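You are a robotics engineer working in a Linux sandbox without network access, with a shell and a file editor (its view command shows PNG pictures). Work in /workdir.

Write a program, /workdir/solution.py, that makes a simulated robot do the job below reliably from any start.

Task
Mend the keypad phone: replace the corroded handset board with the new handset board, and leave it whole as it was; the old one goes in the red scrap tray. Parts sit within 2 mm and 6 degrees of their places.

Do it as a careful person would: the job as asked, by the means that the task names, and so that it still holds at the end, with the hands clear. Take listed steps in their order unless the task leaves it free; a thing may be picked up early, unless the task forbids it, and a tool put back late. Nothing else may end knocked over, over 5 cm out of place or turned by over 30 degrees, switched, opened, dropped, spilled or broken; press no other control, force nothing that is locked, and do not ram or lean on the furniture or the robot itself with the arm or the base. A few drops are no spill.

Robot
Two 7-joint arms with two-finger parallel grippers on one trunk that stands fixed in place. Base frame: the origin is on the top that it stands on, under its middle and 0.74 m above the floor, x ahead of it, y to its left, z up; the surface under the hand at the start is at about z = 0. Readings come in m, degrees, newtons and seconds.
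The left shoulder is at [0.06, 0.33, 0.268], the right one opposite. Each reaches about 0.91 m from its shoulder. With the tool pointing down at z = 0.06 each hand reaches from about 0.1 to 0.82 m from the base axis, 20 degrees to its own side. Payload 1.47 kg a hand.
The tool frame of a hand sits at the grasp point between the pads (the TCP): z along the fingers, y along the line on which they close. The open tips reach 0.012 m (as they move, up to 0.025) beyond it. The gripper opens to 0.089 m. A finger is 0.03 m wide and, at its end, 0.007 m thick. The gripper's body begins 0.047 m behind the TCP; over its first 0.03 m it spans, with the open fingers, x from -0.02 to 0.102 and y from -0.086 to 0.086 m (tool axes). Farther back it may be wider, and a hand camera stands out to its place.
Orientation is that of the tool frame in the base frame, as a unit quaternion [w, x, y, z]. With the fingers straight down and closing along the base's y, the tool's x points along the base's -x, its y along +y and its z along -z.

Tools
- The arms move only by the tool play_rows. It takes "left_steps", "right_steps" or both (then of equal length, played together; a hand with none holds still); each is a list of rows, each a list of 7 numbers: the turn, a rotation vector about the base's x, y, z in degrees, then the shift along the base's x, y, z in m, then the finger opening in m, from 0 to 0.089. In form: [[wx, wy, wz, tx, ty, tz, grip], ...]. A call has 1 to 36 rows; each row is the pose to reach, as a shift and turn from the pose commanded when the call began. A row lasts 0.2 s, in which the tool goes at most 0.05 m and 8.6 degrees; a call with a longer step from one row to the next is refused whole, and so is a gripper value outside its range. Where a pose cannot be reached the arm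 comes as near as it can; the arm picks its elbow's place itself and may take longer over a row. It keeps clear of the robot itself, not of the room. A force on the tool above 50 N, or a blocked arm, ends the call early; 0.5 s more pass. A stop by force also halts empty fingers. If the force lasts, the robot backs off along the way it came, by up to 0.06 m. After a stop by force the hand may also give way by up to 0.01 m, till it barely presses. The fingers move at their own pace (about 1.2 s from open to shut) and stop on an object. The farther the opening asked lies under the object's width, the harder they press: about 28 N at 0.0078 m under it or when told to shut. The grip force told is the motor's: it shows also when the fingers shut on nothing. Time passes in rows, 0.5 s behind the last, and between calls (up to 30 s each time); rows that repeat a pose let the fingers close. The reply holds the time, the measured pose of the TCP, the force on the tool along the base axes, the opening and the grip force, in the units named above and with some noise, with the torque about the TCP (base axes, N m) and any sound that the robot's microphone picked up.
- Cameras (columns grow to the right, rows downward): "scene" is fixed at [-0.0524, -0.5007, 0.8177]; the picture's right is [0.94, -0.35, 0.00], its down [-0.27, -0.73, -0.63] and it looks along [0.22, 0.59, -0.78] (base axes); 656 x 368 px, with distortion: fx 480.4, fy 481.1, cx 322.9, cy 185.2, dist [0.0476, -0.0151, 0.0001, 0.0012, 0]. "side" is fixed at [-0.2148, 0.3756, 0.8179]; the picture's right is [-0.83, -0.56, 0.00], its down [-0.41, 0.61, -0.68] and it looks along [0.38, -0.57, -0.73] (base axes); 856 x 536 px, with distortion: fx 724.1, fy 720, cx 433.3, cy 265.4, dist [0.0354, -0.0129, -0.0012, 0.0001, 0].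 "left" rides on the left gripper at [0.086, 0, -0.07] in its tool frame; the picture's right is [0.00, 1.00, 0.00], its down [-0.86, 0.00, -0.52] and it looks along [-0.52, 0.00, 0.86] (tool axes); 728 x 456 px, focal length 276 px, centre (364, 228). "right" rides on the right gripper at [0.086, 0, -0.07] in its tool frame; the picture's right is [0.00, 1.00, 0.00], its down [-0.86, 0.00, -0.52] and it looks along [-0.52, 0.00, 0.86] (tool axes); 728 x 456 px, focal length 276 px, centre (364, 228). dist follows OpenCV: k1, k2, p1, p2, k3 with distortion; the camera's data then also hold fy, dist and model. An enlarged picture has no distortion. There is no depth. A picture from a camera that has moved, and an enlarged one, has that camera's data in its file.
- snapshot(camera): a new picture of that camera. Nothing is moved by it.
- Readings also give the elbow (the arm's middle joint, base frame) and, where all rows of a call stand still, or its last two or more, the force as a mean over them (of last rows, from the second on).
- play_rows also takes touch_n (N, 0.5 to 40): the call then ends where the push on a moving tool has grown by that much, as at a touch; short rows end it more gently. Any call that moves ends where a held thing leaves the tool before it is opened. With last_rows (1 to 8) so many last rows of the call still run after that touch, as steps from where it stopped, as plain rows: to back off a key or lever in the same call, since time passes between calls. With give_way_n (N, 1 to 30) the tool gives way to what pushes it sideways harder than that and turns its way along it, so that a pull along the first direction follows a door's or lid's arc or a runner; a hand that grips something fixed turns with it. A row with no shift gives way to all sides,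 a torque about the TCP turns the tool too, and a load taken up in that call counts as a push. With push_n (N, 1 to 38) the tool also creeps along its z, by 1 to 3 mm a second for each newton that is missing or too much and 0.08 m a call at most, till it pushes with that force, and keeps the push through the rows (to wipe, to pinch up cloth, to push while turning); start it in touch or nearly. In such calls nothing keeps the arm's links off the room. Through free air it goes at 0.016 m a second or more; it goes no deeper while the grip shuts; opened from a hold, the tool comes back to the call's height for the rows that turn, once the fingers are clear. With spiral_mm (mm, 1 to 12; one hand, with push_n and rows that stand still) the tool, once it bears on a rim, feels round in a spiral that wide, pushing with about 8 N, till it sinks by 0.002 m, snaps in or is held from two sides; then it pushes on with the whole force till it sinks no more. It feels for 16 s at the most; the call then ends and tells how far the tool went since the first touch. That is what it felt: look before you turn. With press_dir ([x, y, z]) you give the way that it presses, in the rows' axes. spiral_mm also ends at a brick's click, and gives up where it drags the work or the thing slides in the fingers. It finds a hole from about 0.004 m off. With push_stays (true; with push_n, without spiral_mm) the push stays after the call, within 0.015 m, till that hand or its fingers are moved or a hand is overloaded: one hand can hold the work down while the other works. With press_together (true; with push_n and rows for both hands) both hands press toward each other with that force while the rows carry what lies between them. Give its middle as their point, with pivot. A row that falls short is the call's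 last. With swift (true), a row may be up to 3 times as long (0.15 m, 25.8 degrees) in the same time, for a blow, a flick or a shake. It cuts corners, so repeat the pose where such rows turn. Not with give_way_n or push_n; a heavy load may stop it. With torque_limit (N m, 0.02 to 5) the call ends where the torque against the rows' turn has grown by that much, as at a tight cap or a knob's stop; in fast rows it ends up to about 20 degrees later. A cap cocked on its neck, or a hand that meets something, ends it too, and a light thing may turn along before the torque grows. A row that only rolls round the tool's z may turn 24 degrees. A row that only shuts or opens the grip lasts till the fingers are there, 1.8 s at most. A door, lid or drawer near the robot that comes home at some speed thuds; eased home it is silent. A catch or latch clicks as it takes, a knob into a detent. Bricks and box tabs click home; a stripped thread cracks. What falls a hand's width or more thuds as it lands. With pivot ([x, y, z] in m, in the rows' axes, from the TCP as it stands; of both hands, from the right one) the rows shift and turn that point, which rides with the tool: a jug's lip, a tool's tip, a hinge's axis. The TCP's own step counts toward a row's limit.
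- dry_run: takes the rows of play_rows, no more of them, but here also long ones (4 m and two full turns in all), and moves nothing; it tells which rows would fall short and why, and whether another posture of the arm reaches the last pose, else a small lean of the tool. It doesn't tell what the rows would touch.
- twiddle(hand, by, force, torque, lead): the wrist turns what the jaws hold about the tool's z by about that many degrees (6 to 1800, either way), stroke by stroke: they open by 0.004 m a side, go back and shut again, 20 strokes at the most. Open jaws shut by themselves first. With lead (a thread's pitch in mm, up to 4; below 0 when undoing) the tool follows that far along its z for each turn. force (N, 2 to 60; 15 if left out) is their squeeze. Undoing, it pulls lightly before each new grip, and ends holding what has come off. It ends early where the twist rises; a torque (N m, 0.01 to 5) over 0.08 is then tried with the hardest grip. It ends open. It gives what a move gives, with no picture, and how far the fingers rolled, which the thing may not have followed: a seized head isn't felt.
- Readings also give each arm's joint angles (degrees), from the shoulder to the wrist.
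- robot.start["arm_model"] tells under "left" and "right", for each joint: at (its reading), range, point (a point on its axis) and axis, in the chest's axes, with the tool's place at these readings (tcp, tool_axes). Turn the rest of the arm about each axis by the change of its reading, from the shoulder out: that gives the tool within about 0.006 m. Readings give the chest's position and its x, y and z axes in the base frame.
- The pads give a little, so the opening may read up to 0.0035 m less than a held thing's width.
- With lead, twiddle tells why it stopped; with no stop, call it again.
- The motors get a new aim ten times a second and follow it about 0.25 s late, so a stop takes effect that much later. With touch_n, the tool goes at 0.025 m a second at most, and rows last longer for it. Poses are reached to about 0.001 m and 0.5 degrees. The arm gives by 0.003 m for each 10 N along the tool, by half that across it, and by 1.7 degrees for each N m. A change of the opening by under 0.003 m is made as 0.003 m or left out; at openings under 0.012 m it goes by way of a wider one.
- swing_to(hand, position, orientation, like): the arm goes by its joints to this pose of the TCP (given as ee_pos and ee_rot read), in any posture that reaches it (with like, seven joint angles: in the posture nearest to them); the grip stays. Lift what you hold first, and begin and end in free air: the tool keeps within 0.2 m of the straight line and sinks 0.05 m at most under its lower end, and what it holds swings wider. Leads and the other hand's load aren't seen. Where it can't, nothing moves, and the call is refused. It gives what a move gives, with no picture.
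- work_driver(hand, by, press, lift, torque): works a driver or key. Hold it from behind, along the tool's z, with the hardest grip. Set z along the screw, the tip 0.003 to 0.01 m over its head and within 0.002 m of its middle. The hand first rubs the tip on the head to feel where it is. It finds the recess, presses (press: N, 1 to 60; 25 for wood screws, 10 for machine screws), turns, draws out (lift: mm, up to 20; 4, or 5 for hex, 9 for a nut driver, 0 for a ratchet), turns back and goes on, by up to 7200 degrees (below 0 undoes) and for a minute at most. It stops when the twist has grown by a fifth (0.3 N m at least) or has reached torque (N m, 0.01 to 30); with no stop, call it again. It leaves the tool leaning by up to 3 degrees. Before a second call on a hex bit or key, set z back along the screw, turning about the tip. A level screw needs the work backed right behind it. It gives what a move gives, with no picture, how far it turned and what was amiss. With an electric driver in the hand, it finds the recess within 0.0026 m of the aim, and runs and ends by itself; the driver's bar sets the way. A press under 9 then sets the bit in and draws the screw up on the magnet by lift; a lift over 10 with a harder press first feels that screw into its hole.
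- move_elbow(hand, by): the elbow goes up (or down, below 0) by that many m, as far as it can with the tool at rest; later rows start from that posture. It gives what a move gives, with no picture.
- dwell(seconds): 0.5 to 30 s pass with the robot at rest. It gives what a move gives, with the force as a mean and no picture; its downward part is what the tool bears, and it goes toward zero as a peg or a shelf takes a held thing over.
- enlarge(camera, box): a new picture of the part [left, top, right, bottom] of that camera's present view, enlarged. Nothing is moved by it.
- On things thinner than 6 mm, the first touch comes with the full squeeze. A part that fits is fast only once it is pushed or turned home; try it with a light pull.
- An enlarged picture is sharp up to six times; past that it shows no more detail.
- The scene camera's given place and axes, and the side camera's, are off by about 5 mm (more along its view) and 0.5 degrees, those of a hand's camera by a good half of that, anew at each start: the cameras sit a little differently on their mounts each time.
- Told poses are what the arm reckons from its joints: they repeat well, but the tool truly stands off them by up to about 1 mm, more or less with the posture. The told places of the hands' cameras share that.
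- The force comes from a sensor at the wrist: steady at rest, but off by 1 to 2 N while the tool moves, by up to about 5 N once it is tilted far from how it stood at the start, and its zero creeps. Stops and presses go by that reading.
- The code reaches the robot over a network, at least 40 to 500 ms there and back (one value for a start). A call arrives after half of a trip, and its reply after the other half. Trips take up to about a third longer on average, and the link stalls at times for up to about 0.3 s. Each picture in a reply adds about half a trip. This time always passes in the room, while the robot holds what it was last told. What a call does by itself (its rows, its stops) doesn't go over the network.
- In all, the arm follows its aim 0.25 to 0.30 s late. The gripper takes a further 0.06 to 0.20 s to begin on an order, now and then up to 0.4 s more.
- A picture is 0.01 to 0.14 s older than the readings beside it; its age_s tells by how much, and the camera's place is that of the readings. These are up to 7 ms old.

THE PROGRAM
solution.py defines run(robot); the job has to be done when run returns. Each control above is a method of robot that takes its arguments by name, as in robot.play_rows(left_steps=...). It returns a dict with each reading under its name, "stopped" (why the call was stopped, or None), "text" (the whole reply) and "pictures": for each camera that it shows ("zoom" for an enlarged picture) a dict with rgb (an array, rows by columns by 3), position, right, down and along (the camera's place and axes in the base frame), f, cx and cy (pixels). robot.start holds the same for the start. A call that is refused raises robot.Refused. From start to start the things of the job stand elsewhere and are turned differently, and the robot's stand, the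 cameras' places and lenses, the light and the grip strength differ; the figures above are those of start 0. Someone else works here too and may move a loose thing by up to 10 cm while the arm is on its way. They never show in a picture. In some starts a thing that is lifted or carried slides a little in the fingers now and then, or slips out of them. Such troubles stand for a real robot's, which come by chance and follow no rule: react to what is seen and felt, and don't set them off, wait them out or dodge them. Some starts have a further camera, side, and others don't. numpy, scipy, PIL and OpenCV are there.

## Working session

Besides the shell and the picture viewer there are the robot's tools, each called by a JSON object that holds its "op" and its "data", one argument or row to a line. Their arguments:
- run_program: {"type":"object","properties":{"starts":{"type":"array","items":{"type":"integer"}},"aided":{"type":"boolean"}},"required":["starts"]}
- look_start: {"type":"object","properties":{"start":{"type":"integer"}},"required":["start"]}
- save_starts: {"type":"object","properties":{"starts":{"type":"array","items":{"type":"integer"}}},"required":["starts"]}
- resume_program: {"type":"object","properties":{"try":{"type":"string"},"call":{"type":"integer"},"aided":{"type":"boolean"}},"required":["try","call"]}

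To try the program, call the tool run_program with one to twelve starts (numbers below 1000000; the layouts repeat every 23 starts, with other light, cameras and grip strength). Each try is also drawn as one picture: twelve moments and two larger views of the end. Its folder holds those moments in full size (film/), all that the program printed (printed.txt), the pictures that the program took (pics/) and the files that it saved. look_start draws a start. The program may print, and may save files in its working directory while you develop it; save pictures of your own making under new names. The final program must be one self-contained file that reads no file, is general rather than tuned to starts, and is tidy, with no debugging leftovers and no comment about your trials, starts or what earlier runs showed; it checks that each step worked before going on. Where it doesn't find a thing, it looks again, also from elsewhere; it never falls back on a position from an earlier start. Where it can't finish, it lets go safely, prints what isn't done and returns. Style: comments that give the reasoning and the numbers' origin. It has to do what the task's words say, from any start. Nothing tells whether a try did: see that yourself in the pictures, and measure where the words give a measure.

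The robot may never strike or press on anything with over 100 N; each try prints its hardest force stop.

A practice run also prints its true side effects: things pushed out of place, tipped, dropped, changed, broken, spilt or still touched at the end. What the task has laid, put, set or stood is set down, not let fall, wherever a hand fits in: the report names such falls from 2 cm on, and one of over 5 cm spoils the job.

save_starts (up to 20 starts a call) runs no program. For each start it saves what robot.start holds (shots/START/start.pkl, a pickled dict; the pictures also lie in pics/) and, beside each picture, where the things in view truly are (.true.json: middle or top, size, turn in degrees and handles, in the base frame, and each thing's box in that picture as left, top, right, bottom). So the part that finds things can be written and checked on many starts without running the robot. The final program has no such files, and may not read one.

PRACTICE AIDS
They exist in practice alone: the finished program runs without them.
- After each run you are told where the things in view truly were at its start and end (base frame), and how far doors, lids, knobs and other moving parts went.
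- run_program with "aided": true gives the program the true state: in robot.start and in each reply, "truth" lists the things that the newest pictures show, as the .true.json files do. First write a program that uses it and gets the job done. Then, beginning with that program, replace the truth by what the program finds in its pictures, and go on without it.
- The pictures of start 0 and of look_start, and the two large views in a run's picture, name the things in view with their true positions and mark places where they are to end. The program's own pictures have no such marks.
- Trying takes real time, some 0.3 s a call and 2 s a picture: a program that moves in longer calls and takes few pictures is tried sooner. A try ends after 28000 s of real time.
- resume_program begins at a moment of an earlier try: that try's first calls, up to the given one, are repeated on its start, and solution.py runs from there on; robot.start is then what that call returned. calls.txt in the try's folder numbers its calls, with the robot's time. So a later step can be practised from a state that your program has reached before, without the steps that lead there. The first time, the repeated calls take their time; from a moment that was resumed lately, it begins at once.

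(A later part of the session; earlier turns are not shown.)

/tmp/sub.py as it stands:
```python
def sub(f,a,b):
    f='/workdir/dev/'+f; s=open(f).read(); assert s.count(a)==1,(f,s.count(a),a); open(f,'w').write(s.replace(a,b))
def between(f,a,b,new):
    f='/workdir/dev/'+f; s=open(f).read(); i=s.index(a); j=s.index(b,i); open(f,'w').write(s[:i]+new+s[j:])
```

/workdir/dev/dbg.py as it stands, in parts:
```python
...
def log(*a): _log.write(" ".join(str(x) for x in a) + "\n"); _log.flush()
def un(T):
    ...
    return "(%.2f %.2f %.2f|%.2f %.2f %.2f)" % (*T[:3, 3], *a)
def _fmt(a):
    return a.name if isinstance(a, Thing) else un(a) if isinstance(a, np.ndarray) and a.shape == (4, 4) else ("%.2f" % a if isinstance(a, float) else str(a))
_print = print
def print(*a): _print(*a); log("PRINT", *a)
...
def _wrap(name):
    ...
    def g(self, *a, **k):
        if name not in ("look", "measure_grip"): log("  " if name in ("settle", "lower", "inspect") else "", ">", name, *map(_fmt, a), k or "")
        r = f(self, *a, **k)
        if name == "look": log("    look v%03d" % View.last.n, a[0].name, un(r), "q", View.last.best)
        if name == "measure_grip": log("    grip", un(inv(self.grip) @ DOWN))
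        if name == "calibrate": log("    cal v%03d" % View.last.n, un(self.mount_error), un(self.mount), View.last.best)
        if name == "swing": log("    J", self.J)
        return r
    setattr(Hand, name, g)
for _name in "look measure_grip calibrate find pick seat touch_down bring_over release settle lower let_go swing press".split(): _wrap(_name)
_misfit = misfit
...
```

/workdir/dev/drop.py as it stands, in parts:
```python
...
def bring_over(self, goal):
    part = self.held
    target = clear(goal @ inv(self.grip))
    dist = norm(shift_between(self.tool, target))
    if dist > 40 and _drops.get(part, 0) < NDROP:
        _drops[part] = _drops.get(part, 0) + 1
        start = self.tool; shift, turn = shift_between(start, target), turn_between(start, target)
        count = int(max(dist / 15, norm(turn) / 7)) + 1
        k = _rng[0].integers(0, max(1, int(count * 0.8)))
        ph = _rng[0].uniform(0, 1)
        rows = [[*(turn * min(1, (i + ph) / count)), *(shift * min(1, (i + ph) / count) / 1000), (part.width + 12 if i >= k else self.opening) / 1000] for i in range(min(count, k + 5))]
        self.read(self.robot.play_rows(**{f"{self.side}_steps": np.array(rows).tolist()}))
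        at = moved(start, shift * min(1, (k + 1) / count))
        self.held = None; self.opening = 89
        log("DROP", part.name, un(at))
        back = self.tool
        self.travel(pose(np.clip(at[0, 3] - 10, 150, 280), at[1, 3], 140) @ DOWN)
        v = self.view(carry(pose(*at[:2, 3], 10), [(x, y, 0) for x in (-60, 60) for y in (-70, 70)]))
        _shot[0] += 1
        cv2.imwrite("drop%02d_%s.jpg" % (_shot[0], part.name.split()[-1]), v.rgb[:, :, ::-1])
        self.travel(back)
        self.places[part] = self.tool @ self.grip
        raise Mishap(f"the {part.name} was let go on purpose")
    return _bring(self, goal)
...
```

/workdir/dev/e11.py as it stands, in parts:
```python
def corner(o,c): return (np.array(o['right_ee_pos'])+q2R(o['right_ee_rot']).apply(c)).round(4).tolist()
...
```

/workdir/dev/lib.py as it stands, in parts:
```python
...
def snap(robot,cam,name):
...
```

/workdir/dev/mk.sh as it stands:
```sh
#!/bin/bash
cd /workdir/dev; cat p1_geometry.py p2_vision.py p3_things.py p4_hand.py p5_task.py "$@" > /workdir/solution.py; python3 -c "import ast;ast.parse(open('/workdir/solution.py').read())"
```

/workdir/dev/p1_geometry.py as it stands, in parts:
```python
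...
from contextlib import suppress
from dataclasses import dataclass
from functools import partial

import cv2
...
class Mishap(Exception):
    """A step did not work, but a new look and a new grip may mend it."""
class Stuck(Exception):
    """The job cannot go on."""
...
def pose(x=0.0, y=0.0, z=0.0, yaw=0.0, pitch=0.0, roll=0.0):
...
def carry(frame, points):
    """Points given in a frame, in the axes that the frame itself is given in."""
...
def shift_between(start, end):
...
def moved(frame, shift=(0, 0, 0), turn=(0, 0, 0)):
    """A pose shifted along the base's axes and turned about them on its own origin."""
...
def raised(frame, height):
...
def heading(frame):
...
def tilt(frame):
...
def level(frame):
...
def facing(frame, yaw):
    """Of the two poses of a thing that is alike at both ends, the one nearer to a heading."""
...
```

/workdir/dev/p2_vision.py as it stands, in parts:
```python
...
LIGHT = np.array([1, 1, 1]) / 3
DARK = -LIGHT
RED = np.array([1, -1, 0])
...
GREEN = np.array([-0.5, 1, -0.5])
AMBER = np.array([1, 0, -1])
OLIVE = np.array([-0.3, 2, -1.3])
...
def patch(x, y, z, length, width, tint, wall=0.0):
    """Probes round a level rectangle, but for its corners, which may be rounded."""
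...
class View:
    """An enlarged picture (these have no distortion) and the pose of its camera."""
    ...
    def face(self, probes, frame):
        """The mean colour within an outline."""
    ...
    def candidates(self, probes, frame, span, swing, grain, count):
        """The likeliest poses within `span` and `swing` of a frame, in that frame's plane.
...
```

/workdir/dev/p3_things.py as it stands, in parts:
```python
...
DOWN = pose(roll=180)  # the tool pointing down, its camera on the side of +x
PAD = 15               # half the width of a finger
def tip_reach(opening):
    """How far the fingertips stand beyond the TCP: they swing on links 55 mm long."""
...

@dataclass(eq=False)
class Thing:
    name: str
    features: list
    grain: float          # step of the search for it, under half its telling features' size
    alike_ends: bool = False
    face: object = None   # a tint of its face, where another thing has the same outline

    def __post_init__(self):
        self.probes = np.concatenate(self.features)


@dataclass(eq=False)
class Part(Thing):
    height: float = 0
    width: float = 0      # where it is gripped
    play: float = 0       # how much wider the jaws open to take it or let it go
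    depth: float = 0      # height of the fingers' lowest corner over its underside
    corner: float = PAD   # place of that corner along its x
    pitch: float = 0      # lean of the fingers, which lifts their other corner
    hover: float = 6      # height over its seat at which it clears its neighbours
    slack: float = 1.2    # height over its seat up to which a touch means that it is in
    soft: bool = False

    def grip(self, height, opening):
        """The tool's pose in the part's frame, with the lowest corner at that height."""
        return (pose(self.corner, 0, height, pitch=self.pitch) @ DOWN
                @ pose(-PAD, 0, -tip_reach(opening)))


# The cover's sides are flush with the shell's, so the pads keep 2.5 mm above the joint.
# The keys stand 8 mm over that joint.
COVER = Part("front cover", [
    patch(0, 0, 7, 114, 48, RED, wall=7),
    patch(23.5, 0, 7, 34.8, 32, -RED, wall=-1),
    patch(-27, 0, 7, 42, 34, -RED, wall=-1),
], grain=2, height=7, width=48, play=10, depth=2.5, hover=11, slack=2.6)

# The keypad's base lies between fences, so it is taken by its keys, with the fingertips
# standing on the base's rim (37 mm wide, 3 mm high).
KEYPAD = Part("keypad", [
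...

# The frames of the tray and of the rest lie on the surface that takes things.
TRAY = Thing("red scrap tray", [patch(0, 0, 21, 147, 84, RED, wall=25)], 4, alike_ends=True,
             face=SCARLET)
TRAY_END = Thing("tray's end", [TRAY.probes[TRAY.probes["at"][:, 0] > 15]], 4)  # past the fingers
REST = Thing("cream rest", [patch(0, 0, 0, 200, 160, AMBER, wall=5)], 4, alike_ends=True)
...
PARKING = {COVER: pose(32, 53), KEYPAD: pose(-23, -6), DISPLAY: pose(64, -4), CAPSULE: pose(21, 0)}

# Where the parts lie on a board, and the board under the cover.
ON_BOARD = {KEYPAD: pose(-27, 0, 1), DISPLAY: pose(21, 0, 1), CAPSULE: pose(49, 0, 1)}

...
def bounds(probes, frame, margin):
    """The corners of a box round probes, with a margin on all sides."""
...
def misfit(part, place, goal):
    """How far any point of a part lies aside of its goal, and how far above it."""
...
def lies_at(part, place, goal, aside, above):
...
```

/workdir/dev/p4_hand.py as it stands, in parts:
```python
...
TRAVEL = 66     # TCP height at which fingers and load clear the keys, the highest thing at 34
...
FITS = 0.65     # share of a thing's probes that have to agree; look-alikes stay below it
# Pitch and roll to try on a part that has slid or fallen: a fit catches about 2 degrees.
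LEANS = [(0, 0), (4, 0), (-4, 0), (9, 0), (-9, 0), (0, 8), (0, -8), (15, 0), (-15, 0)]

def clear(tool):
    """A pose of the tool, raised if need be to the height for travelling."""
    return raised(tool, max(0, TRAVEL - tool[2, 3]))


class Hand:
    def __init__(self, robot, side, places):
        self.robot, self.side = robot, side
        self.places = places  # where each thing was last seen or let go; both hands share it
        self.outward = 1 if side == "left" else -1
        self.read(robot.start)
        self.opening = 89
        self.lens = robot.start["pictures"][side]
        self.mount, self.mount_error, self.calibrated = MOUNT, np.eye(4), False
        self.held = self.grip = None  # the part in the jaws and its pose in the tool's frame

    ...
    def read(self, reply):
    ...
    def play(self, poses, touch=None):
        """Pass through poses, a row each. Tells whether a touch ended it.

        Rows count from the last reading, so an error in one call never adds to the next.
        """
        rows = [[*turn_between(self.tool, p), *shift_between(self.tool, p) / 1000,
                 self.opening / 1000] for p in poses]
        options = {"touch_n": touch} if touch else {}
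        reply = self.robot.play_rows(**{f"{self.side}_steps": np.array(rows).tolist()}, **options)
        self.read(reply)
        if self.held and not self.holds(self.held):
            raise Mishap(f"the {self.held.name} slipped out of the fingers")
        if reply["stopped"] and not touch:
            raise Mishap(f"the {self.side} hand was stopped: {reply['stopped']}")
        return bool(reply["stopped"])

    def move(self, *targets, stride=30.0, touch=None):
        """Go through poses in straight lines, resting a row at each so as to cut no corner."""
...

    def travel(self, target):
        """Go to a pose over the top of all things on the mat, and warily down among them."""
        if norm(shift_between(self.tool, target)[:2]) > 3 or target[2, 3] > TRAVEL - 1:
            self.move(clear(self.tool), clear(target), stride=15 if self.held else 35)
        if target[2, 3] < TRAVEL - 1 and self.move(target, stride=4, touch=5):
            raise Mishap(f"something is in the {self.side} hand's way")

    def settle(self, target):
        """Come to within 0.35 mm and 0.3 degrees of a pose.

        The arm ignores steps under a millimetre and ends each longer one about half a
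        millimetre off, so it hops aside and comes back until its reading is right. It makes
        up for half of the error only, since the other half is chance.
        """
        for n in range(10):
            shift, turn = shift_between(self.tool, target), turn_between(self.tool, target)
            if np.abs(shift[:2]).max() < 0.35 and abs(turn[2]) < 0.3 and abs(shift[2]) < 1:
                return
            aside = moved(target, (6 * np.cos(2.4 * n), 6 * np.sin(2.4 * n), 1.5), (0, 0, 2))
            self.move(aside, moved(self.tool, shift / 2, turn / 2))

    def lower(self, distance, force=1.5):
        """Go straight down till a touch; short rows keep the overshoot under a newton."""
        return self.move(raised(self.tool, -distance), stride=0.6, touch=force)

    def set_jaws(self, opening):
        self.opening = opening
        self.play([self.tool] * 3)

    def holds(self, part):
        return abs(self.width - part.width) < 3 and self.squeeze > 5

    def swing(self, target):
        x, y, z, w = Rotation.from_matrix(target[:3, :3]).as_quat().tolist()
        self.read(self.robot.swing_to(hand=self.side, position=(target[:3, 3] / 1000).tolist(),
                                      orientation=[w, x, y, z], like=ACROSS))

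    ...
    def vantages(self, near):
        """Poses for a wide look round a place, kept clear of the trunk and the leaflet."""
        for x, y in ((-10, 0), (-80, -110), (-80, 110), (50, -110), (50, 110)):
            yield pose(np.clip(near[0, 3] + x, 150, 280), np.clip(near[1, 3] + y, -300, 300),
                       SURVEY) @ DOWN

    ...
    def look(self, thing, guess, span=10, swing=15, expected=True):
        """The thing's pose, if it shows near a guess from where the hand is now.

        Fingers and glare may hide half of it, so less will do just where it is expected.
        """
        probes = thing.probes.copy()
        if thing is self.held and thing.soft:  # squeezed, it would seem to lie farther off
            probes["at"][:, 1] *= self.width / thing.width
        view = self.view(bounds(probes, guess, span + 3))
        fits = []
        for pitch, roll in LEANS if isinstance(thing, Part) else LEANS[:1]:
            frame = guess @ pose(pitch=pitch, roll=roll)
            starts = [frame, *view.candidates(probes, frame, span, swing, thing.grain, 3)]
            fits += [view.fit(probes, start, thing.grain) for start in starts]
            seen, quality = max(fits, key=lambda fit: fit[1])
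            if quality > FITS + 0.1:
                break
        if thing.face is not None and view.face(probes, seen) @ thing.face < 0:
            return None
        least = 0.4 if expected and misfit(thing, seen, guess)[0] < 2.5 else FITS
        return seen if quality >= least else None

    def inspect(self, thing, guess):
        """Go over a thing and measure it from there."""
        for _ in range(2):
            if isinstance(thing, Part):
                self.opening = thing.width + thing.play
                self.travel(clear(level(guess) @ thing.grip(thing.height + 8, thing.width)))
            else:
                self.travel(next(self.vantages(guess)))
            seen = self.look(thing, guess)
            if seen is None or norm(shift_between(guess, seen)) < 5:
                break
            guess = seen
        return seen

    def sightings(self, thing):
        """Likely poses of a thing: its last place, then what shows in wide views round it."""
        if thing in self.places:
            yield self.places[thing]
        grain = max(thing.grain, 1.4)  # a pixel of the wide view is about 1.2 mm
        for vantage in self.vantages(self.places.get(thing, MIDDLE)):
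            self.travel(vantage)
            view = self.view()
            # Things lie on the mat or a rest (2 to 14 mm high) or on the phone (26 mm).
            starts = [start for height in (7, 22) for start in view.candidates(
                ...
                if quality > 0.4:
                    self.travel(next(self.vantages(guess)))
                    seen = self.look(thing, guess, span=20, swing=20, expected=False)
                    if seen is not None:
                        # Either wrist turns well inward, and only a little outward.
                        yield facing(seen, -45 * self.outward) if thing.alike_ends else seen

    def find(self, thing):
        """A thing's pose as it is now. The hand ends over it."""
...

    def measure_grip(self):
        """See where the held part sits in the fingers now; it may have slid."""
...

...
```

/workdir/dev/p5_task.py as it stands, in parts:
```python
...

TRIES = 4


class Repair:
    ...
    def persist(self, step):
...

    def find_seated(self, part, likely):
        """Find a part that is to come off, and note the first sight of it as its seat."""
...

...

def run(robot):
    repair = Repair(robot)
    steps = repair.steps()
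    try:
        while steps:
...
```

```bash
cd /workdir; mkdir -p dev/old022; cp dev/p?_*.py dev/old022/; python3 - <<'EOF'
exec(open('/tmp/sub.py').read())
sub('p1_geometry.py',"from dataclasses import dataclass\nfrom functools import partial\n","from dataclasses import dataclass, replace\nfrom functools import partial\nfrom itertools import product\n")
between('p3_things.py',"@dataclass(eq=False)\nclass Part","# The frames of the tray",'''@dataclass
class Grip:
    """A way to take a part. Its heights are those of the open fingers' lowest corner."""
    width: float         # of the part there
    play: float          # how much wider the jaws open to take it or let it go
    depth: float         # height over the part's underside to go down to
    limit: float         # greatest height that holds; the fingertips are rounded
    corner: float = PAD  # place of the lowest corner, from the part's middle
    pitch: float = 0     # lean of the fingers, which lifts their other corner
    turn: float = 0      # of the fingers about the part's z

    def tool(self, height):
        """The tool's pose in the part's frame."""
        return (pose(yaw=self.turn) @ pose(self.corner, 0, height, pitch=self.pitch) @ DOWN
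                @ pose(-np.copysign(PAD, self.pitch), 0, -tip_reach(self.width + self.play)))


@dataclass(eq=False)
class Part(Thing):
    grip: Grip = None  # the proper one, which fits into the phone
    length: float = 0
    height: float = 0
    hover: float = 6    # height over its seat at which it clears its neighbours
    slack: float = 1.2  # height over its seat up to which a touch means that it is in
    soft: bool = False

    def makeshifts(self):
        """Grips for a part that has fallen among other things, the squarest first.

        They use just one corner of each finger, which finds room nearly anywhere.
        """
        for turn in (0, 90, 30, -30, 60, -60):
            cos, sin = np.abs(pose(yaw=turn)[:2, 0])
            along = self.length * cos + self.grip.width * sin
            across = self.length * sin + self.grip.width * cos
            for share, pitch in product((0, 0.35, -0.35), (12, -12, 30, -30)):
                if across < 80:
                    yield replace(self.grip, width=across, play=4.5, corner=share * along,
                                  pitch=pitch, turn=turn, limit=max(self.grip.limit, 0.8))


# The cover's sides are flush with the shell's, so the pads keep just above the joint. The
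# keys stand 8 mm over that joint.
COVER = Part("front cover", [
    patch(0, 0, 7, 114, 48, RED, wall=7),
    patch(23.5, 0, 7, 34.8, 32, -RED, wall=-1),
    patch(-27, 0, 7, 42, 34, -RED, wall=-1),
], grain=2, grip=Grip(48, 6, 2, 2.5), length=114, height=7, hover=11, slack=2.6)

# The keypad's base lies between fences, so it is taken by its keys, with the fingertips
# standing on the base's rim (37 mm wide, 3 mm high).
KEYPAD = Part("keypad", [
    patch(16.6, 11.3, 7, 6.4, 10, GREEN, wall=2),
    patch(16.6, -11.3, 7, 6.4, 10, RED, wall=2),
    *(patch(x, y, 7, 4.4, 2.9, DARK) for x in (8.2, -0.15, -8.6) for y in (0.1, -11.3)),
    patch(-17, 0.1, 7, 4.4, 2.9, DARK),
], grain=1.2, grip=Grip(32.8, 3.2, 2.4, 5), length=40.5, height=7, soft=True)

# The gap between the display's fences (1.5 mm high) is hardly wider than a finger: leaning
# by 7 degrees puts one corner down in the gap and the other over the fence.
DISPLAY = Part("display", [
    patch(2.85, 0, 4, 34.5, 32.55, DARK),
    patch(-18.8, 0, 4, 5.1, 21.6, AMBER),
], grain=1.5, grip=Grip(36, 3.5, -0.2, 1.6, corner=10, pitch=7), length=43, height=4)

# In the phone, the fingertips stand on the capsule's fence.
CAPSULE = Part("receiver capsule", [
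    patch(0, 0, 4, 6, 14, AMBER),
    *(patch(x, y, 4, 0.9, 0.9, DARK) for x in (-1.2, 1.2) for y in (-5, -3, -1, 1, 3, 5)),
], grain=0.45, alike_ends=True, grip=Grip(14, 6, 0.3, 2.6), length=6, height=4, slack=2.7)

# A board is 1 mm thick and can be reached only through a notch in each side of the shell,
# 3.8 mm deep and just a finger wide: leaning by 12 degrees lets one corner in. On a bare top
# its edges give no hold, but its fences do.
BOARD = dict(grip=Grip(42, 3.5, -2.3, -0.6, corner=11, pitch=12), length=108, height=2.5, slack=2.6)
OLD_BOARD = Part("corroded board", [
    patch(0, 0, 1, 108, 42, OLIVE, wall=1),
], grain=2, alike_ends=True, face=RED, **BOARD)
NEW_BOARD = Part("new board", [
    patch(0, 0, 1, 108, 42, GREEN, wall=1),
    patch(10.8, -1.05, 1, 8.64, 18.9, LIGHT),
    patch(25.92, 3.15, 1, 12.96, 14.7, -GREEN),
    *(patch(x, y, 1, 4.65, 4.65, LIGHT) for x in (-44, -36, -28, -20, -10) for y in (-12, 0, 12)),
], grain=2, **BOARD)

''')
f='p4_hand.py'
between(f,"# Pitch and roll to try","\n\ndef clear",'''BODY = [(102, 0, -47), (0, 86, -47), (0, -86, -47)]  # where the gripper stands out the most
# Leans to try on a part that has slid or fallen; a fit makes up the rest.
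LEANS = [pose()] + [pose(pitch=lean * np.cos(way), roll=lean * np.sin(way))
                    for lean in (4, 9, 18, 30, 42) for way in np.radians(range(0, 360, 45))]
''')
sub(f,"        self.opening = 89\n","        self.opening = self.spread = 89  # as asked now, and as it was before the last grip\n")
sub(f,"self.held = self.grip = None  # the part in the jaws and its pose in the tool's frame","self.held = self.hold = None  # the part in the jaws and its pose in the tool's frame")
sub(f,"if self.held and not self.holds(self.held):\n            raise Mishap(f\"the {self.held.name} slipped","if self.held and not self.holds():\n            raise Mishap(f\"the {self.held.name} slipped")
between(f,"    def travel(self","    def settle(",'''    def creep(self, *targets):
        """Move slowly among the things on the mat, ready to stop at one."""
        if self.move(*targets, stride=4, touch=5):
            raise Mishap(f"something is in the {self.side} hand's way")

    def travel(self, target):
        """Go to a pose over the top of all things on the mat, and warily down among them."""
        if norm(shift_between(self.tool, target)[:2]) > 3 or target[2, 3] > TRAVEL - 1:
            way = [clear(self.tool), clear(target)]
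            # The wrist turns by 170 degrees to either side of its inward heading, not round.
            inward = pose(*way[0][:3, 3], yaw=self.inward) @ DOWN
            if np.ptp([heading(inv(inward) @ tool) for tool in way]) > 170:
                way.insert(1, inward)
            self.move(*way, stride=25 if self.held else 35)
        if target[2, 3] < TRAVEL - 1:
            self.creep(target)

''')
sub(f,"        self.outward = 1 if side == \"left\" else -1\n","        self.outward = 1 if side == \"left\" else -1\n        self.inward = -70 * self.outward  # the tool's heading in the middle of the wrist's range\n")
sub(f,"self.move(aside, moved(self.tool, shift / 2, turn / 2))","self.creep(aside, moved(self.tool, shift / 2, turn / 2))")
between(f,"    def lower(self","    def set_jaws",'''    def lower(self, distance, up=(0, 0, 1)):
        """Go down till a touch; short rows keep the overshoot under a newton."""
        return self.move(moved(self.tool, np.multiply(up, -distance)), stride=0.6, touch=1.5)

''')
between(f,"    def holds(self","    def swing",'''    def holds(self):
        return self.squeeze > 5 and self.width > 3  # jaws shut on nothing squeeze, too

''')
sub(f,"""kept clear of the trunk and the leaflet.""","""clear of the arms' feet and the leaflet.""")
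sub(f,"y, -300, 300),","y, -210, 210),")
between(f,"        if thing is self.held and thing.soft","    def inspect",'''        if thing is self.held and thing.soft and self.width < thing.grip.width:
            probes["at"][:, 1] *= self.width / thing.grip.width  # else it would seem farther off
        view = self.view(bounds(probes, guess, span + 3))
        fits = []
        for lean in LEANS if isinstance(thing, Part) else LEANS[:1]:
            frame = guess @ lean
            starts = [frame, *view.candidates(probes, frame, span, swing, thing.grain, 3)]
            fits += [view.fit(probes, start, thing.grain) for start in starts]
            seen, quality = max(fits, key=lambda fit: fit[1])
            if quality > FITS + 0.1:
                break
            fits.append(view.fit(probes, seen, thing.grain))
        if thing.face is not None and view.face(probes, seen) @ thing.face < 0:
            return None
        expected = expected and misfit(thing, seen, guess)[0] < 2.5 and tilt(inv(guess) @ seen) < 5
        return seen if quality >= (0.4 if expected else FITS) else None

''')
sub(f,'''                self.opening = thing.width + thing.play
                self.travel(clear(level(guess) @ thing.grip(thing.height + 8, thing.width)))
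''','''                self.opening = thing.grip.width + thing.grip.play
                self.travel(clear(level(guess) @ thing.grip.tool(thing.height + 8)))
''')
sub(f,"span=20, swing=20, expected=False)","span=25, swing=180, expected=False)")
sub(f,'''                        # Either wrist turns well inward, and only a little outward.
                        yield facing(seen, -45 * self.outward) if thing.alike_ends else seen''','''                        yield facing(seen, self.inward * 2 / 3) if thing.alike_ends else seen''')
s=open('/workdir/dev/'+f).read(); i=s.index("    def measure_grip(self)")
open('/workdir/dev/'+f,'w').write(s[:i]+'''    def measure_hold(self):
        """See where the held part sits in the fingers now, as it may slide. Tells if it shows."""
        seen = self.look(self.held, self.tool @ self.hold, swing=35)
        if seen is not None:
            self.hold = inv(self.tool) @ seen
        return seen is not None

    def clasp(self, part, place, grip):
        """Bring the fingers down on both sides of a part and shut them."""
        over, up = place @ grip.tool(part.height + 3), place[:3, 2]
        self.opening = self.spread = grip.width + grip.play
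        self.travel(over)
        self.settle(over)
        target = place @ grip.tool(grip.depth)
        touched = self.lower(up @ shift_between(target, self.tool), up)
        if touched and grip.depth + up @ shift_between(target, self.tool) > grip.limit:
            raise Mishap(f"the fingers do not get down round the {part.name}")
        seen = self.look(part, place)
        if seen is None or misfit(part, seen, place)[0] > 2:
            raise Mishap(f"the {part.name} does not show between the fingers")
        self.set_jaws(max(grip.width - 8, 0))  # the full grip
        if not self.holds() or min(abs(self.width - w) for w in (part.grip.width, part.length)) > 3:
            raise Mishap(f"the jaws shut to {self.width:.1f} mm, not on the {part.name}")

    def pick(self, part, grips):
        """Take a part that has just been found by the first grip that holds, and lift it clear."""
        place = self.places[part] if tilt(self.places[part]) > 4 else level(self.places[part])
        for grip in grips:
            if carry(place @ grip.tool(0), BODY)[:, 2].min() < 30:  # it could strike the phone
                continue
            try:
                self.clasp(part, place, grip)
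                break
            except Mishap as mishap:
                print(f"Trying another grip: {mishap}.")
                self.release()
                if not lies_at(part, self.find(part), place, 3, 3):
                    raise Mishap(f"the {part.name} has moved") from mishap
        else:
            raise Stuck(f"no grip takes the {part.name}")
        self.held, self.hold = part, inv(self.tool) @ place
        if self.move(raised(self.tool, 6), stride=1, touch=20):
            raise Mishap(f"the {part.name} does not come free")
        lifted = clear(self.tool)
        self.move(lifted, clear(level(lifted @ self.hold) @ inv(self.hold)), stride=10)
        self.measure_hold()

    def bring_over(self, goal):
        self.travel(clear(goal @ inv(self.hold)))
        self.measure_hold()

    def touch_down(self, goal):
        """Lower the held part onto whatever surface lies at a place, by feel."""
        self.travel(raised(goal, 12) @ inv(self.hold))
        if not self.lower(20):
            raise Mishap(f"there is nothing under the {self.held.name} to put it on")

    def seat(self, goal):
        """Bring the held part over its seat, line it up and lower it in."""
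        part, over = self.held, raised(goal, self.held.hover)
        self.bring_over(goal)
        for _ in range(4):
            self.travel(over @ inv(self.hold))
            self.settle(over @ inv(self.hold))
            if not self.measure_hold() or misfit(part, self.tool @ self.hold, over)[0] > 0.7:
                continue
            self.lower(part.hover + 2)
            if misfit(part, self.tool @ self.hold, goal)[1] < part.slack:
                return
            self.move(raised(self.tool, part.hover), stride=2)
            self.measure_hold()
        raise Mishap(f"the {part.name} does not go into its seat")

    def release(self):
        """Open just enough to free the part, and rise."""
        if self.held:
            self.places[self.held], self.held = self.tool @ self.hold, None
        self.set_jaws(self.spread)
        self.move(raised(self.tool, 8), clear(raised(self.tool, 8)), stride=4)

    def let_go(self):
        """After a mishap: set down what is still held, open and rise."""
        if self.held and self.holds():
            with suppress(Mishap):
                self.lower(self.tool[2, 3] - 20)
        self.release()

    def press(self, spot, force):
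        """Push with the fingertips on a spot. Tells whether something was heard to snap."""
        self.opening = 16  # the fingers' links stand upright, so the push does not spread them
        self.travel(raised(spot, 4) @ DOWN @ pose(z=-tip_reach(self.opening)))
        if not self.lower(7):
            raise Mishap("there is nothing there to press on")
        give = 0.7 * force  # arm and vice give by about 0.5 mm a newton
        self.move(raised(self.tool, -give), stride=give / 30, touch=force)
        snapped = "heard" in self.told
        self.play([raised(self.tool, share * (give + 5)) for share in (0.3, 0.6, 1, 1)])
        return snapped

''')
f='p5_task.py'
between(f,"    def find_seated","\n\ndef run(",'''    def find_seat(self, part, likely):
        """Find a part that is to come off. If it is still in place, that shows its seat best."""
        self.places.setdefault(part, likely)
        place = self.hand.find(part)
        self.seats.setdefault(part, place if lies_at(part, place, likely, 2.5, 3) else likely)

    def take(self, part):
        """Pick up a part that has just been found; among the fences only its own grip is safe."""
        seated = lies_at(part, self.places[part], self.seats[part], 1.5, 1.6)
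        self.hand.pick(part, [part.grip] * 4 if seated else [part.grip, *part.makeshifts()])

    def lay_aside(self, part):
        hand = self.hand
        goal = hand.find(REST) @ PARKING[part]
        if part is COVER:
            self.seats.setdefault(COVER, hand.find(COVER))
        else:
            self.find_seat(part, self.seats[COVER] @ ON_BOARD[part])
        if lies_at(part, self.places[part], goal, 10, 12) and tilt(self.places[part]) < 5:
            return True
        self.take(part)
        hand.bring_over(goal)
        hand.touch_down(goal)
        hand.release()
        return False

    def scrap(self):
        hand = self.hand
        tray = hand.find(TRAY)
        self.find_seat(OLD_BOARD, self.seats[COVER])
        self.seats[NEW_BOARD] = self.seats[OLD_BOARD]
        # Outside the tray it would be over 60 mm aside, and on its rim 21 mm above.
        if lies_at(OLD_BOARD, self.places[OLD_BOARD], tray, 40, 15):
            return True
        self.take(OLD_BOARD)
        hand.bring_over(tray)
        tray = hand.look(TRAY_END, tray, expected=False)
        if tray is not None:
            hand.touch_down(level(tray))
            tray = hand.look(TRAY_END, tray, expected=False)
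        if tray is None:
            # The search needs a free view, and the phone is where the board is easiest to take.
            print("The tray has been moved; the board waits in the phone.")
            hand.seat(self.seats[OLD_BOARD])
        hand.release()
        return False

    def put_in(self, part):
        self.take(part)
        self.hand.seat(self.seats[part])
        self.hand.release()

    def fit(self, part):
        if lies_at(part, self.hand.find(part), self.seats[part], 1.5, 1.1):
            return True
        self.put_in(part)
        return False

    def close(self):
        """Lay the cover on, where it stands 1.3 mm high on its catches, and press it home."""
        hand, seat = self.hand, self.seats[COVER]
        place = hand.find(COVER)
        if lies_at(COVER, place, seat, 1.5, 2.4):
            for force in (24, 30, 36):
                # The fingers bear on the bar between the windows, ahead of the keys.
                snapped = hand.press(place @ pose(12, 0, COVER.height), force)
                place = hand.find(COVER)
                if lies_at(COVER, place, seat, 1.5, 0.9 if snapped else 0.5):
                    return True
        if norm(shift_between(place, seat)) < 80:
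            # It lies askew, or something under it is amiss.
            self.persist(partial(self.lay_aside, COVER))
        for part in ON_BOARD:  # a last look at what it will hide
            self.persist(partial(self.fit, part))
        hand.find(COVER)
        self.put_in(COVER)
        return False
''')
sub('p3_things.py',"ON_BOARD = {KEYPAD: pose(-27, 0, 1), DISPLAY: pose(21, 0, 1), CAPSULE: pose(49, 0, 1)}","ON_BOARD = {CAPSULE: pose(49, 0, 1), DISPLAY: pose(21, 0, 1), KEYPAD: pose(-27, 0, 1)}")
sub('p3_things.py',"# Where the parts lie on a board, and the board under the cover.","# Where the parts lie on a board, whose frame is also that of the cover over it.")
sub('p5_task.py',"TRIES = 4\n","TRIES = 8  # of one step\n")
sub('dbg.py','if name not in ("look", "measure_grip")','if name not in ("look", "measure_hold")')
sub('dbg.py','if name == "measure_grip": log("    grip", un(inv(self.grip) @ DOWN))','if name == "measure_hold": log("    grip", un(inv(self.hold) @ DOWN))')
sub('dbg.py','"look measure_grip calibrate find pick seat','"look measure_hold calibrate find clasp seat')
sub('dbg.py','"q", View.last.best)\n        if name == "measure','"q", max(View.last.best), len(View.last.best))\n        if name == "measure')
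sub('dbg.py','def _fmt(a):\n','def _fmt(a):\n    if isinstance(a, Grip): return "G(t%d c%.0f p%d w%.0f)" % (a.turn, a.corner, a.pitch, a.width)\n')
s=open('/workdir/dev/drop.py').read().replace("self.grip","self.hold").replace("part.width + 12","self.width + 12").replace("v.rgb[:, :, ::-1])","v.rgb[:, :, ::-1].astype(np.uint8))").replace("dist / 15","dist / 25").replace("count * 0.8","count * 0.7")
s=s.replace("self.held = None; self.opening = 89","self.held = None; self.opening = 89")
s+='''_print = lambda *a: None
import builtins
def print(*a):
    log("PRINT", *a)
    if "RESULT" in a[0]: builtins.print(*a)
'''
open('/workdir/dev/drop.py','w').write(s)
EOF
grep -n "self\.grip\b" dev/p4_hand.py dev/p5_task.py; dev/mk.sh dbg.py drop.py
```

```text
(no output)
```

```bash
cd /workdir; ls; wc -l dev/*.py solution.py; cat dev/mk.sh
```

```text
dev
pics
runs
shots
solution.py
start0
    34 dev/cal.py
    39 dev/cal2.py
    41 dev/cal3.py
   169 dev/core.py
    53 dev/dbg.py
    49 dev/drop.py
    21 dev/e1.py
    23 dev/e10.py
    17 dev/e11.py
    60 dev/e12.py
    21 dev/e2.py
    27 dev/e3.py
    15 dev/e4.py
    32 dev/e5.py
    29 dev/e6.py
    18 dev/e7.py
    25 dev/e8.py
    45 dev/e9.py
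    28 dev/kin.py
    74 dev/lib.py
    15 dev/models.py
    19 dev/mont.py
     7 dev/mont2.py
    85 dev/p1_geometry.py
   154 dev/p2_vision.py
   151 dev/p3_things.py
   339 dev/p4_hand.py
   137 dev/p5_task.py
    19 dev/rect.py
    10 dev/res.py
    72 dev/vis.py
    16 dev/vt.py
    17 dev/x1.py
    12 dev/x2.py
    31 dev/x3.py
   968 solution.py
  2872 total
#!/bin/bash
cd /workdir/dev; cat p1_geometry.py p2_vision.py p3_things.py p4_hand.py p5_task.py "$@" > /workdir/solution.py; python3 -c "import ast;ast.parse(open('/workdir/solution.py').read())"
```

```bash
cd /workdir; cat dev/p1_geometry.py dev/p2_vision.py
```

```text
"""Mend the keypad phone: put the new handset board in place of the corroded one.

The phone is a stack in a vice: shell, board, then receiver capsule, display and keypad in
fences on the board, and the front cover, which pulls off and clicks on (see the leaflet).
The right hand lays the upper parts out on the cream rest, the left hand changes the boards,
and the right hand builds the stack up again. Each hand works across the middle, since it
cannot point down close to its own shoulder.

The fences leave less than a millimetre of play, so every part is measured with the hand's
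camera before it is gripped, while it is held, and after it is laid; heights are felt.

Lengths are in mm and angles in degrees; poses are 4 x 4 matrices. A thing's frame lies in
the middle of its underside, with x toward the phone's earpiece and z up.
"""
from contextlib import suppress
from dataclasses import dataclass, replace
from functools import partial
from itertools import product

import cv2
import numpy as np
from numpy.linalg import inv, norm
from scipy.spatial.transform import Rotation


class Mishap(Exception):
    """A step did not work, but a new look and a new grip may mend it."""


class Stuck(Exception):
    """The job cannot go on."""


# ---------------------------------------------------------------------------------- poses

def pose(x=0.0, y=0.0, z=0.0, yaw=0.0, pitch=0.0, roll=0.0):
    matrix = np.eye(4)
    matrix[:3, :3] = Rotation.from_euler("ZYX", [yaw, pitch, roll], degrees=True).as_matrix()
    matrix[:3, 3] = x, y, z
    return matrix


def carry(frame, points):
    """Points given in a frame, in the axes that the frame itself is given in."""
    return np.asarray(points, float) @ frame[:3, :3].T + frame[:3, 3]


def shift_between(start, end):
    return end[:3, 3] - start[:3, 3]


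def turn_between(start, end):
    """The rotation vector, about the base's axes, that leads from one pose to another."""
    return Rotation.from_matrix(end[:3, :3] @ start[:3, :3].T).as_rotvec(degrees=True)


def moved(frame, shift=(0, 0, 0), turn=(0, 0, 0)):
    """A pose shifted along the base's axes and turned about them on its own origin."""
    result = frame.copy()
    result[:3, :3] = Rotation.from_rotvec(turn, degrees=True).as_matrix() @ frame[:3, :3]
    result[:3, 3] += shift
    return result


def raised(frame, height):
    return moved(frame, (0, 0, height))


def heading(frame):
    return np.degrees(np.arctan2(frame[1, 0], frame[0, 0]))


def tilt(frame):
    return np.degrees(np.arccos(np.clip(frame[2, 2], -1, 1)))


def level(frame):
    return pose(*frame[:3, 3], yaw=heading(frame))


def facing(frame, yaw):
    """Of the two poses of a thing that is alike at both ends, the one nearer to a heading."""
    return frame if np.cos(np.radians(heading(frame) - yaw)) >= 0 else frame @ pose(yaw=180)


# --------------------------------------------------------------------------------- seeing
# A thing is known by its edges. Each probe is a short piece of an edge whose inner side has
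# more of some tint than its outer side; that holds in any light and under any colour cast.

LIGHT = np.array([1, 1, 1]) / 3
DARK = -LIGHT
RED = np.array([1, -1, 0])
SCARLET = np.array([1, -1.3, 0])  # cream has none of this
GREEN = np.array([-0.5, 1, -0.5])
AMBER = np.array([1, 0, -1])
OLIVE = np.array([-0.3, 2, -1.3])

PROBE = np.dtype([("at", float, 3), ("along", float, 3), ("out", float, 3),
                  ("tint", float, 3), ("size", float), ("wall", float)])


def edge(start, end, out, tint, size, wall=0.0):
    """Probes about every 4 mm along an edge of a feature that is `size` across.

    `wall` is the height of a side of the same tint below the edge (below 0 in a window).
    """
    start, end = np.array(start, float), np.array(end, float)
    count = int(np.clip(norm(end - start) / 4, 1, 10))
    step = (end - start) / count
    return np.array([(start + (i + 0.5) * step, 0.35 * step, out, tint, size, wall)
                     for i in range(count)], PROBE)


def patch(x, y, z, length, width, tint, wall=0.0):
    """Probes round a level rectangle, but for its corners, which may be rounded."""
    middle, size = np.array([x, y, z]), min(length, width)
    sides = []
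    for axis, depth, span in (((1, 0, 0), length, width), ((0, 1, 0), width, length)):
        half = np.cross((0, 0, 1), axis) * (span / 2 - size / 10)
        for out in (np.array(axis), -np.array(axis)):
            centre = middle + out * depth / 2
            sides.append(edge(centre - half, centre + half, out, tint, size, wall))
    return np.concatenate(sides)


class View:
    """An enlarged picture (these have no distortion) and the pose of its camera."""

    def __init__(self, picture, mount_error):
        self.rgb = cv2.GaussianBlur(picture["rgb"].astype(np.float32), (0, 0), 0.8)
        self.focal = picture["f"]
        self.centre = np.array([picture["cx"], picture["cy"]]) - 0.5  # to pixel indices
        self.told = pose(*np.multiply(picture["position"], 1000))
        axes = np.transpose([picture["right"], picture["down"], picture["along"]])
        self.told[:3, :3] = Rotation.from_matrix(axes).as_matrix()
        self.camera = self.told @ mount_error

    def colours(self, points):
        """The colours seen at points in space; NaN outside the picture."""
        local = carry(inv(self.camera), points)
        pixels = self.centre + self.focal * local[..., :2] / np.maximum(local[..., 2:], 1)
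        rows = pixels.reshape(-1, points.shape[-2], 2).astype(np.float32)
        return cv2.remap(self.rgb, rows, None, cv2.INTER_LINEAR,
                         borderValue=(np.nan,) * 3).reshape(points.shape)

    def pixel(self, frame):
        """The size of a pixel at that place."""
        return norm(shift_between(self.camera, frame)) / self.focal

    def face(self, probes, frame):
        """The mean colour within an outline."""
        points = probes["at"] * np.linspace((0, 0, 1), (0.9, 0.9, 1), 10)[:, None]
        return np.nan_to_num(self.colours(carry(frame, points))).mean((0, 1))

    def candidates(self, probes, frame, span, swing, grain, count):
        """The likeliest poses within `span` and `swing` of a frame, in that frame's plane.

        The picture is laid flat on the plane and the probes are slid and turned over it,
        in steps that move none of them by more than `grain`.
        """
        probes = probes[probes["size"] >= 2 * grain]
        cell = grain / 1.5
        radius = norm(probes["at"][:, :2], axis=1).max()
        reach, margin = int(span / cell) + 1, int((radius + grain) / cell) + 2
        ticks = np.arange(-reach - margin, reach + margin + 1) * cell
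        grid = np.broadcast_arrays(ticks[:, None], ticks, probes["at"][:, 2].max())
        plan = cv2.GaussianBlur(self.colours(carry(frame, np.stack(grid, -1))), (0, 0), 0.6)
        tints, which = np.unique(probes["tint"], axis=0, return_inverse=True)
        layers = [plan @ tint.astype(np.float32) for tint in tints]
        side = 2 * reach + 1
        found = []
        for yaw in np.linspace(-swing, swing, 2 * int(np.radians(swing) * radius / grain) + 3):
            inner, outer = (carry(pose(yaw=yaw), probes["at"] + way * grain * probes["out"])
                            for way in (-1, 1))
            corners = np.rint(np.hstack([inner[:, :2], outer[:, :2]]) / cell).astype(int) + margin
            score = np.zeros((side, side), np.float32)
            for k, (a, b, c, d) in zip(which.ravel(), corners):
                step = layers[k][a:a + side, b:b + side] - layers[k][c:c + side, d:d + side]
                step = np.fmax(step, 0) ** 2
                score += step / (step + 20 ** 2)  # so that no one glaring edge outvotes the rest
            score = cv2.GaussianBlur(score, (0, 0), 1)
            rows, columns = np.nonzero(score == cv2.dilate(score, np.ones((9, 9), np.uint8)))
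            for n in np.argsort(-score[rows, columns])[:count]:
                found.append((score[rows[n], columns[n]],
                              (rows[n] - reach) * cell, (columns[n] - reach) * cell, yaw))
        picked = []
        for _, x, y, yaw in sorted(found, reverse=True):
            if len(picked) < count and all(
                    np.hypot(x - u, y - v) > 4 * grain or np.cos(np.radians(yaw - w)) < 0.8
                    for u, v, w in picked):
                picked.append((x, y, yaw))
        return [frame @ pose(x, y, 0, yaw) for x, y, yaw in picked]

    def edge_offsets(self, probes, frame, reach):
        """How far out from each probe, within `reach`, its edge shows, and whether it does."""
        # Where a wall faces the camera, the outline runs along its foot.
        eye = carry(inv(frame), self.camera[:3, 3])
        in_sight = np.sum((eye - probes["at"]) * probes["out"], 1) * probes["wall"] > 0
        at = carry(frame, probes["at"] - np.outer(in_sight * np.abs(probes["wall"]), (0, 0, 1)))
        along, out = probes["along"] @ frame[:3, :3].T, probes["out"] @ frame[:3, :3].T
        gap = max(reach / 4, 1.5 * self.pixel(frame))
        offsets = np.linspace(-reach, reach, 33)
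        lines = at[:, None] + np.linspace(-1, 1, 7)[:, None] * along[:, None]
        inner, outer = (
            self.colours(lines[:, :, None] + (offsets + way * gap)[:, None] * out[:, None, None])
            for way in (-1, 1))
        steps = np.nan_to_num(np.einsum("psc,pc->ps", (inner - outer).mean(1), probes["tint"]))
        peak, where = steps.max(1), steps.argmax(1)
        weight = np.fmax(steps - 0.7 * peak[:, None], 0)
        weight *= np.abs(offsets - offsets[where, None]) < 2 * gap
        shows = (peak > 8) & (where > 0) & (where < 32)  # 8 levels is well over the grain
        return at, along, out, weight @ offsets / (weight.sum(1) + 1e-9), shows

    def fit(self, probes, guess, grain, lean=3.0, swing=10.0):
        """The pose that lays the probes on their edges, and the share of them that agree.

        Each edge and the camera span a plane in which its probe has to lie. The search for
        edges narrows round by round, stray ones lose their weight, and what the picture
        leaves open stays near the guess (by 20 mm, `lean` and `swing`).
        """
        frame, finest = guess, max(0.4, grain / 5, 2 * self.pixel(guess))
        for reach in (*np.geomspace(1.5 * grain, finest, 5), finest):
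            used = probes[probes["size"] >= min(4 / 3 * reach, probes["size"].max())]
            at, along, out, offset, shows = self.edge_offsets(used, frame, reach)
            normal = np.cross(at + offset[:, None] * out - self.camera[:3, 3], along)
            normal /= norm(normal, axis=1, keepdims=True)
            effect = np.hstack([normal, np.radians(np.cross(at - frame[:3, 3], normal))])
            error = offset * np.sum(normal * out, 1)
            prior = np.diag((reach / 4 / np.array([20, 20, 20, lean, lean, swing])) ** 2)
            back = np.r_[shift_between(frame, guess), turn_between(frame, guess)]
            change = np.zeros(6)
            for scale in np.array([1, 0.5, 0.25, 0.25, 0.25]) * reach:
                weighted = effect.T * shows / (1 + ((effect @ change - error) / scale) ** 2)
                change = np.linalg.solve(weighted @ effect + prior,
                                         weighted @ error + prior @ back)
            frame = moved(frame, change[:3], change[3:])
        return frame, np.mean(shows & (np.abs(effect @ change - error) < reach / 2))
```

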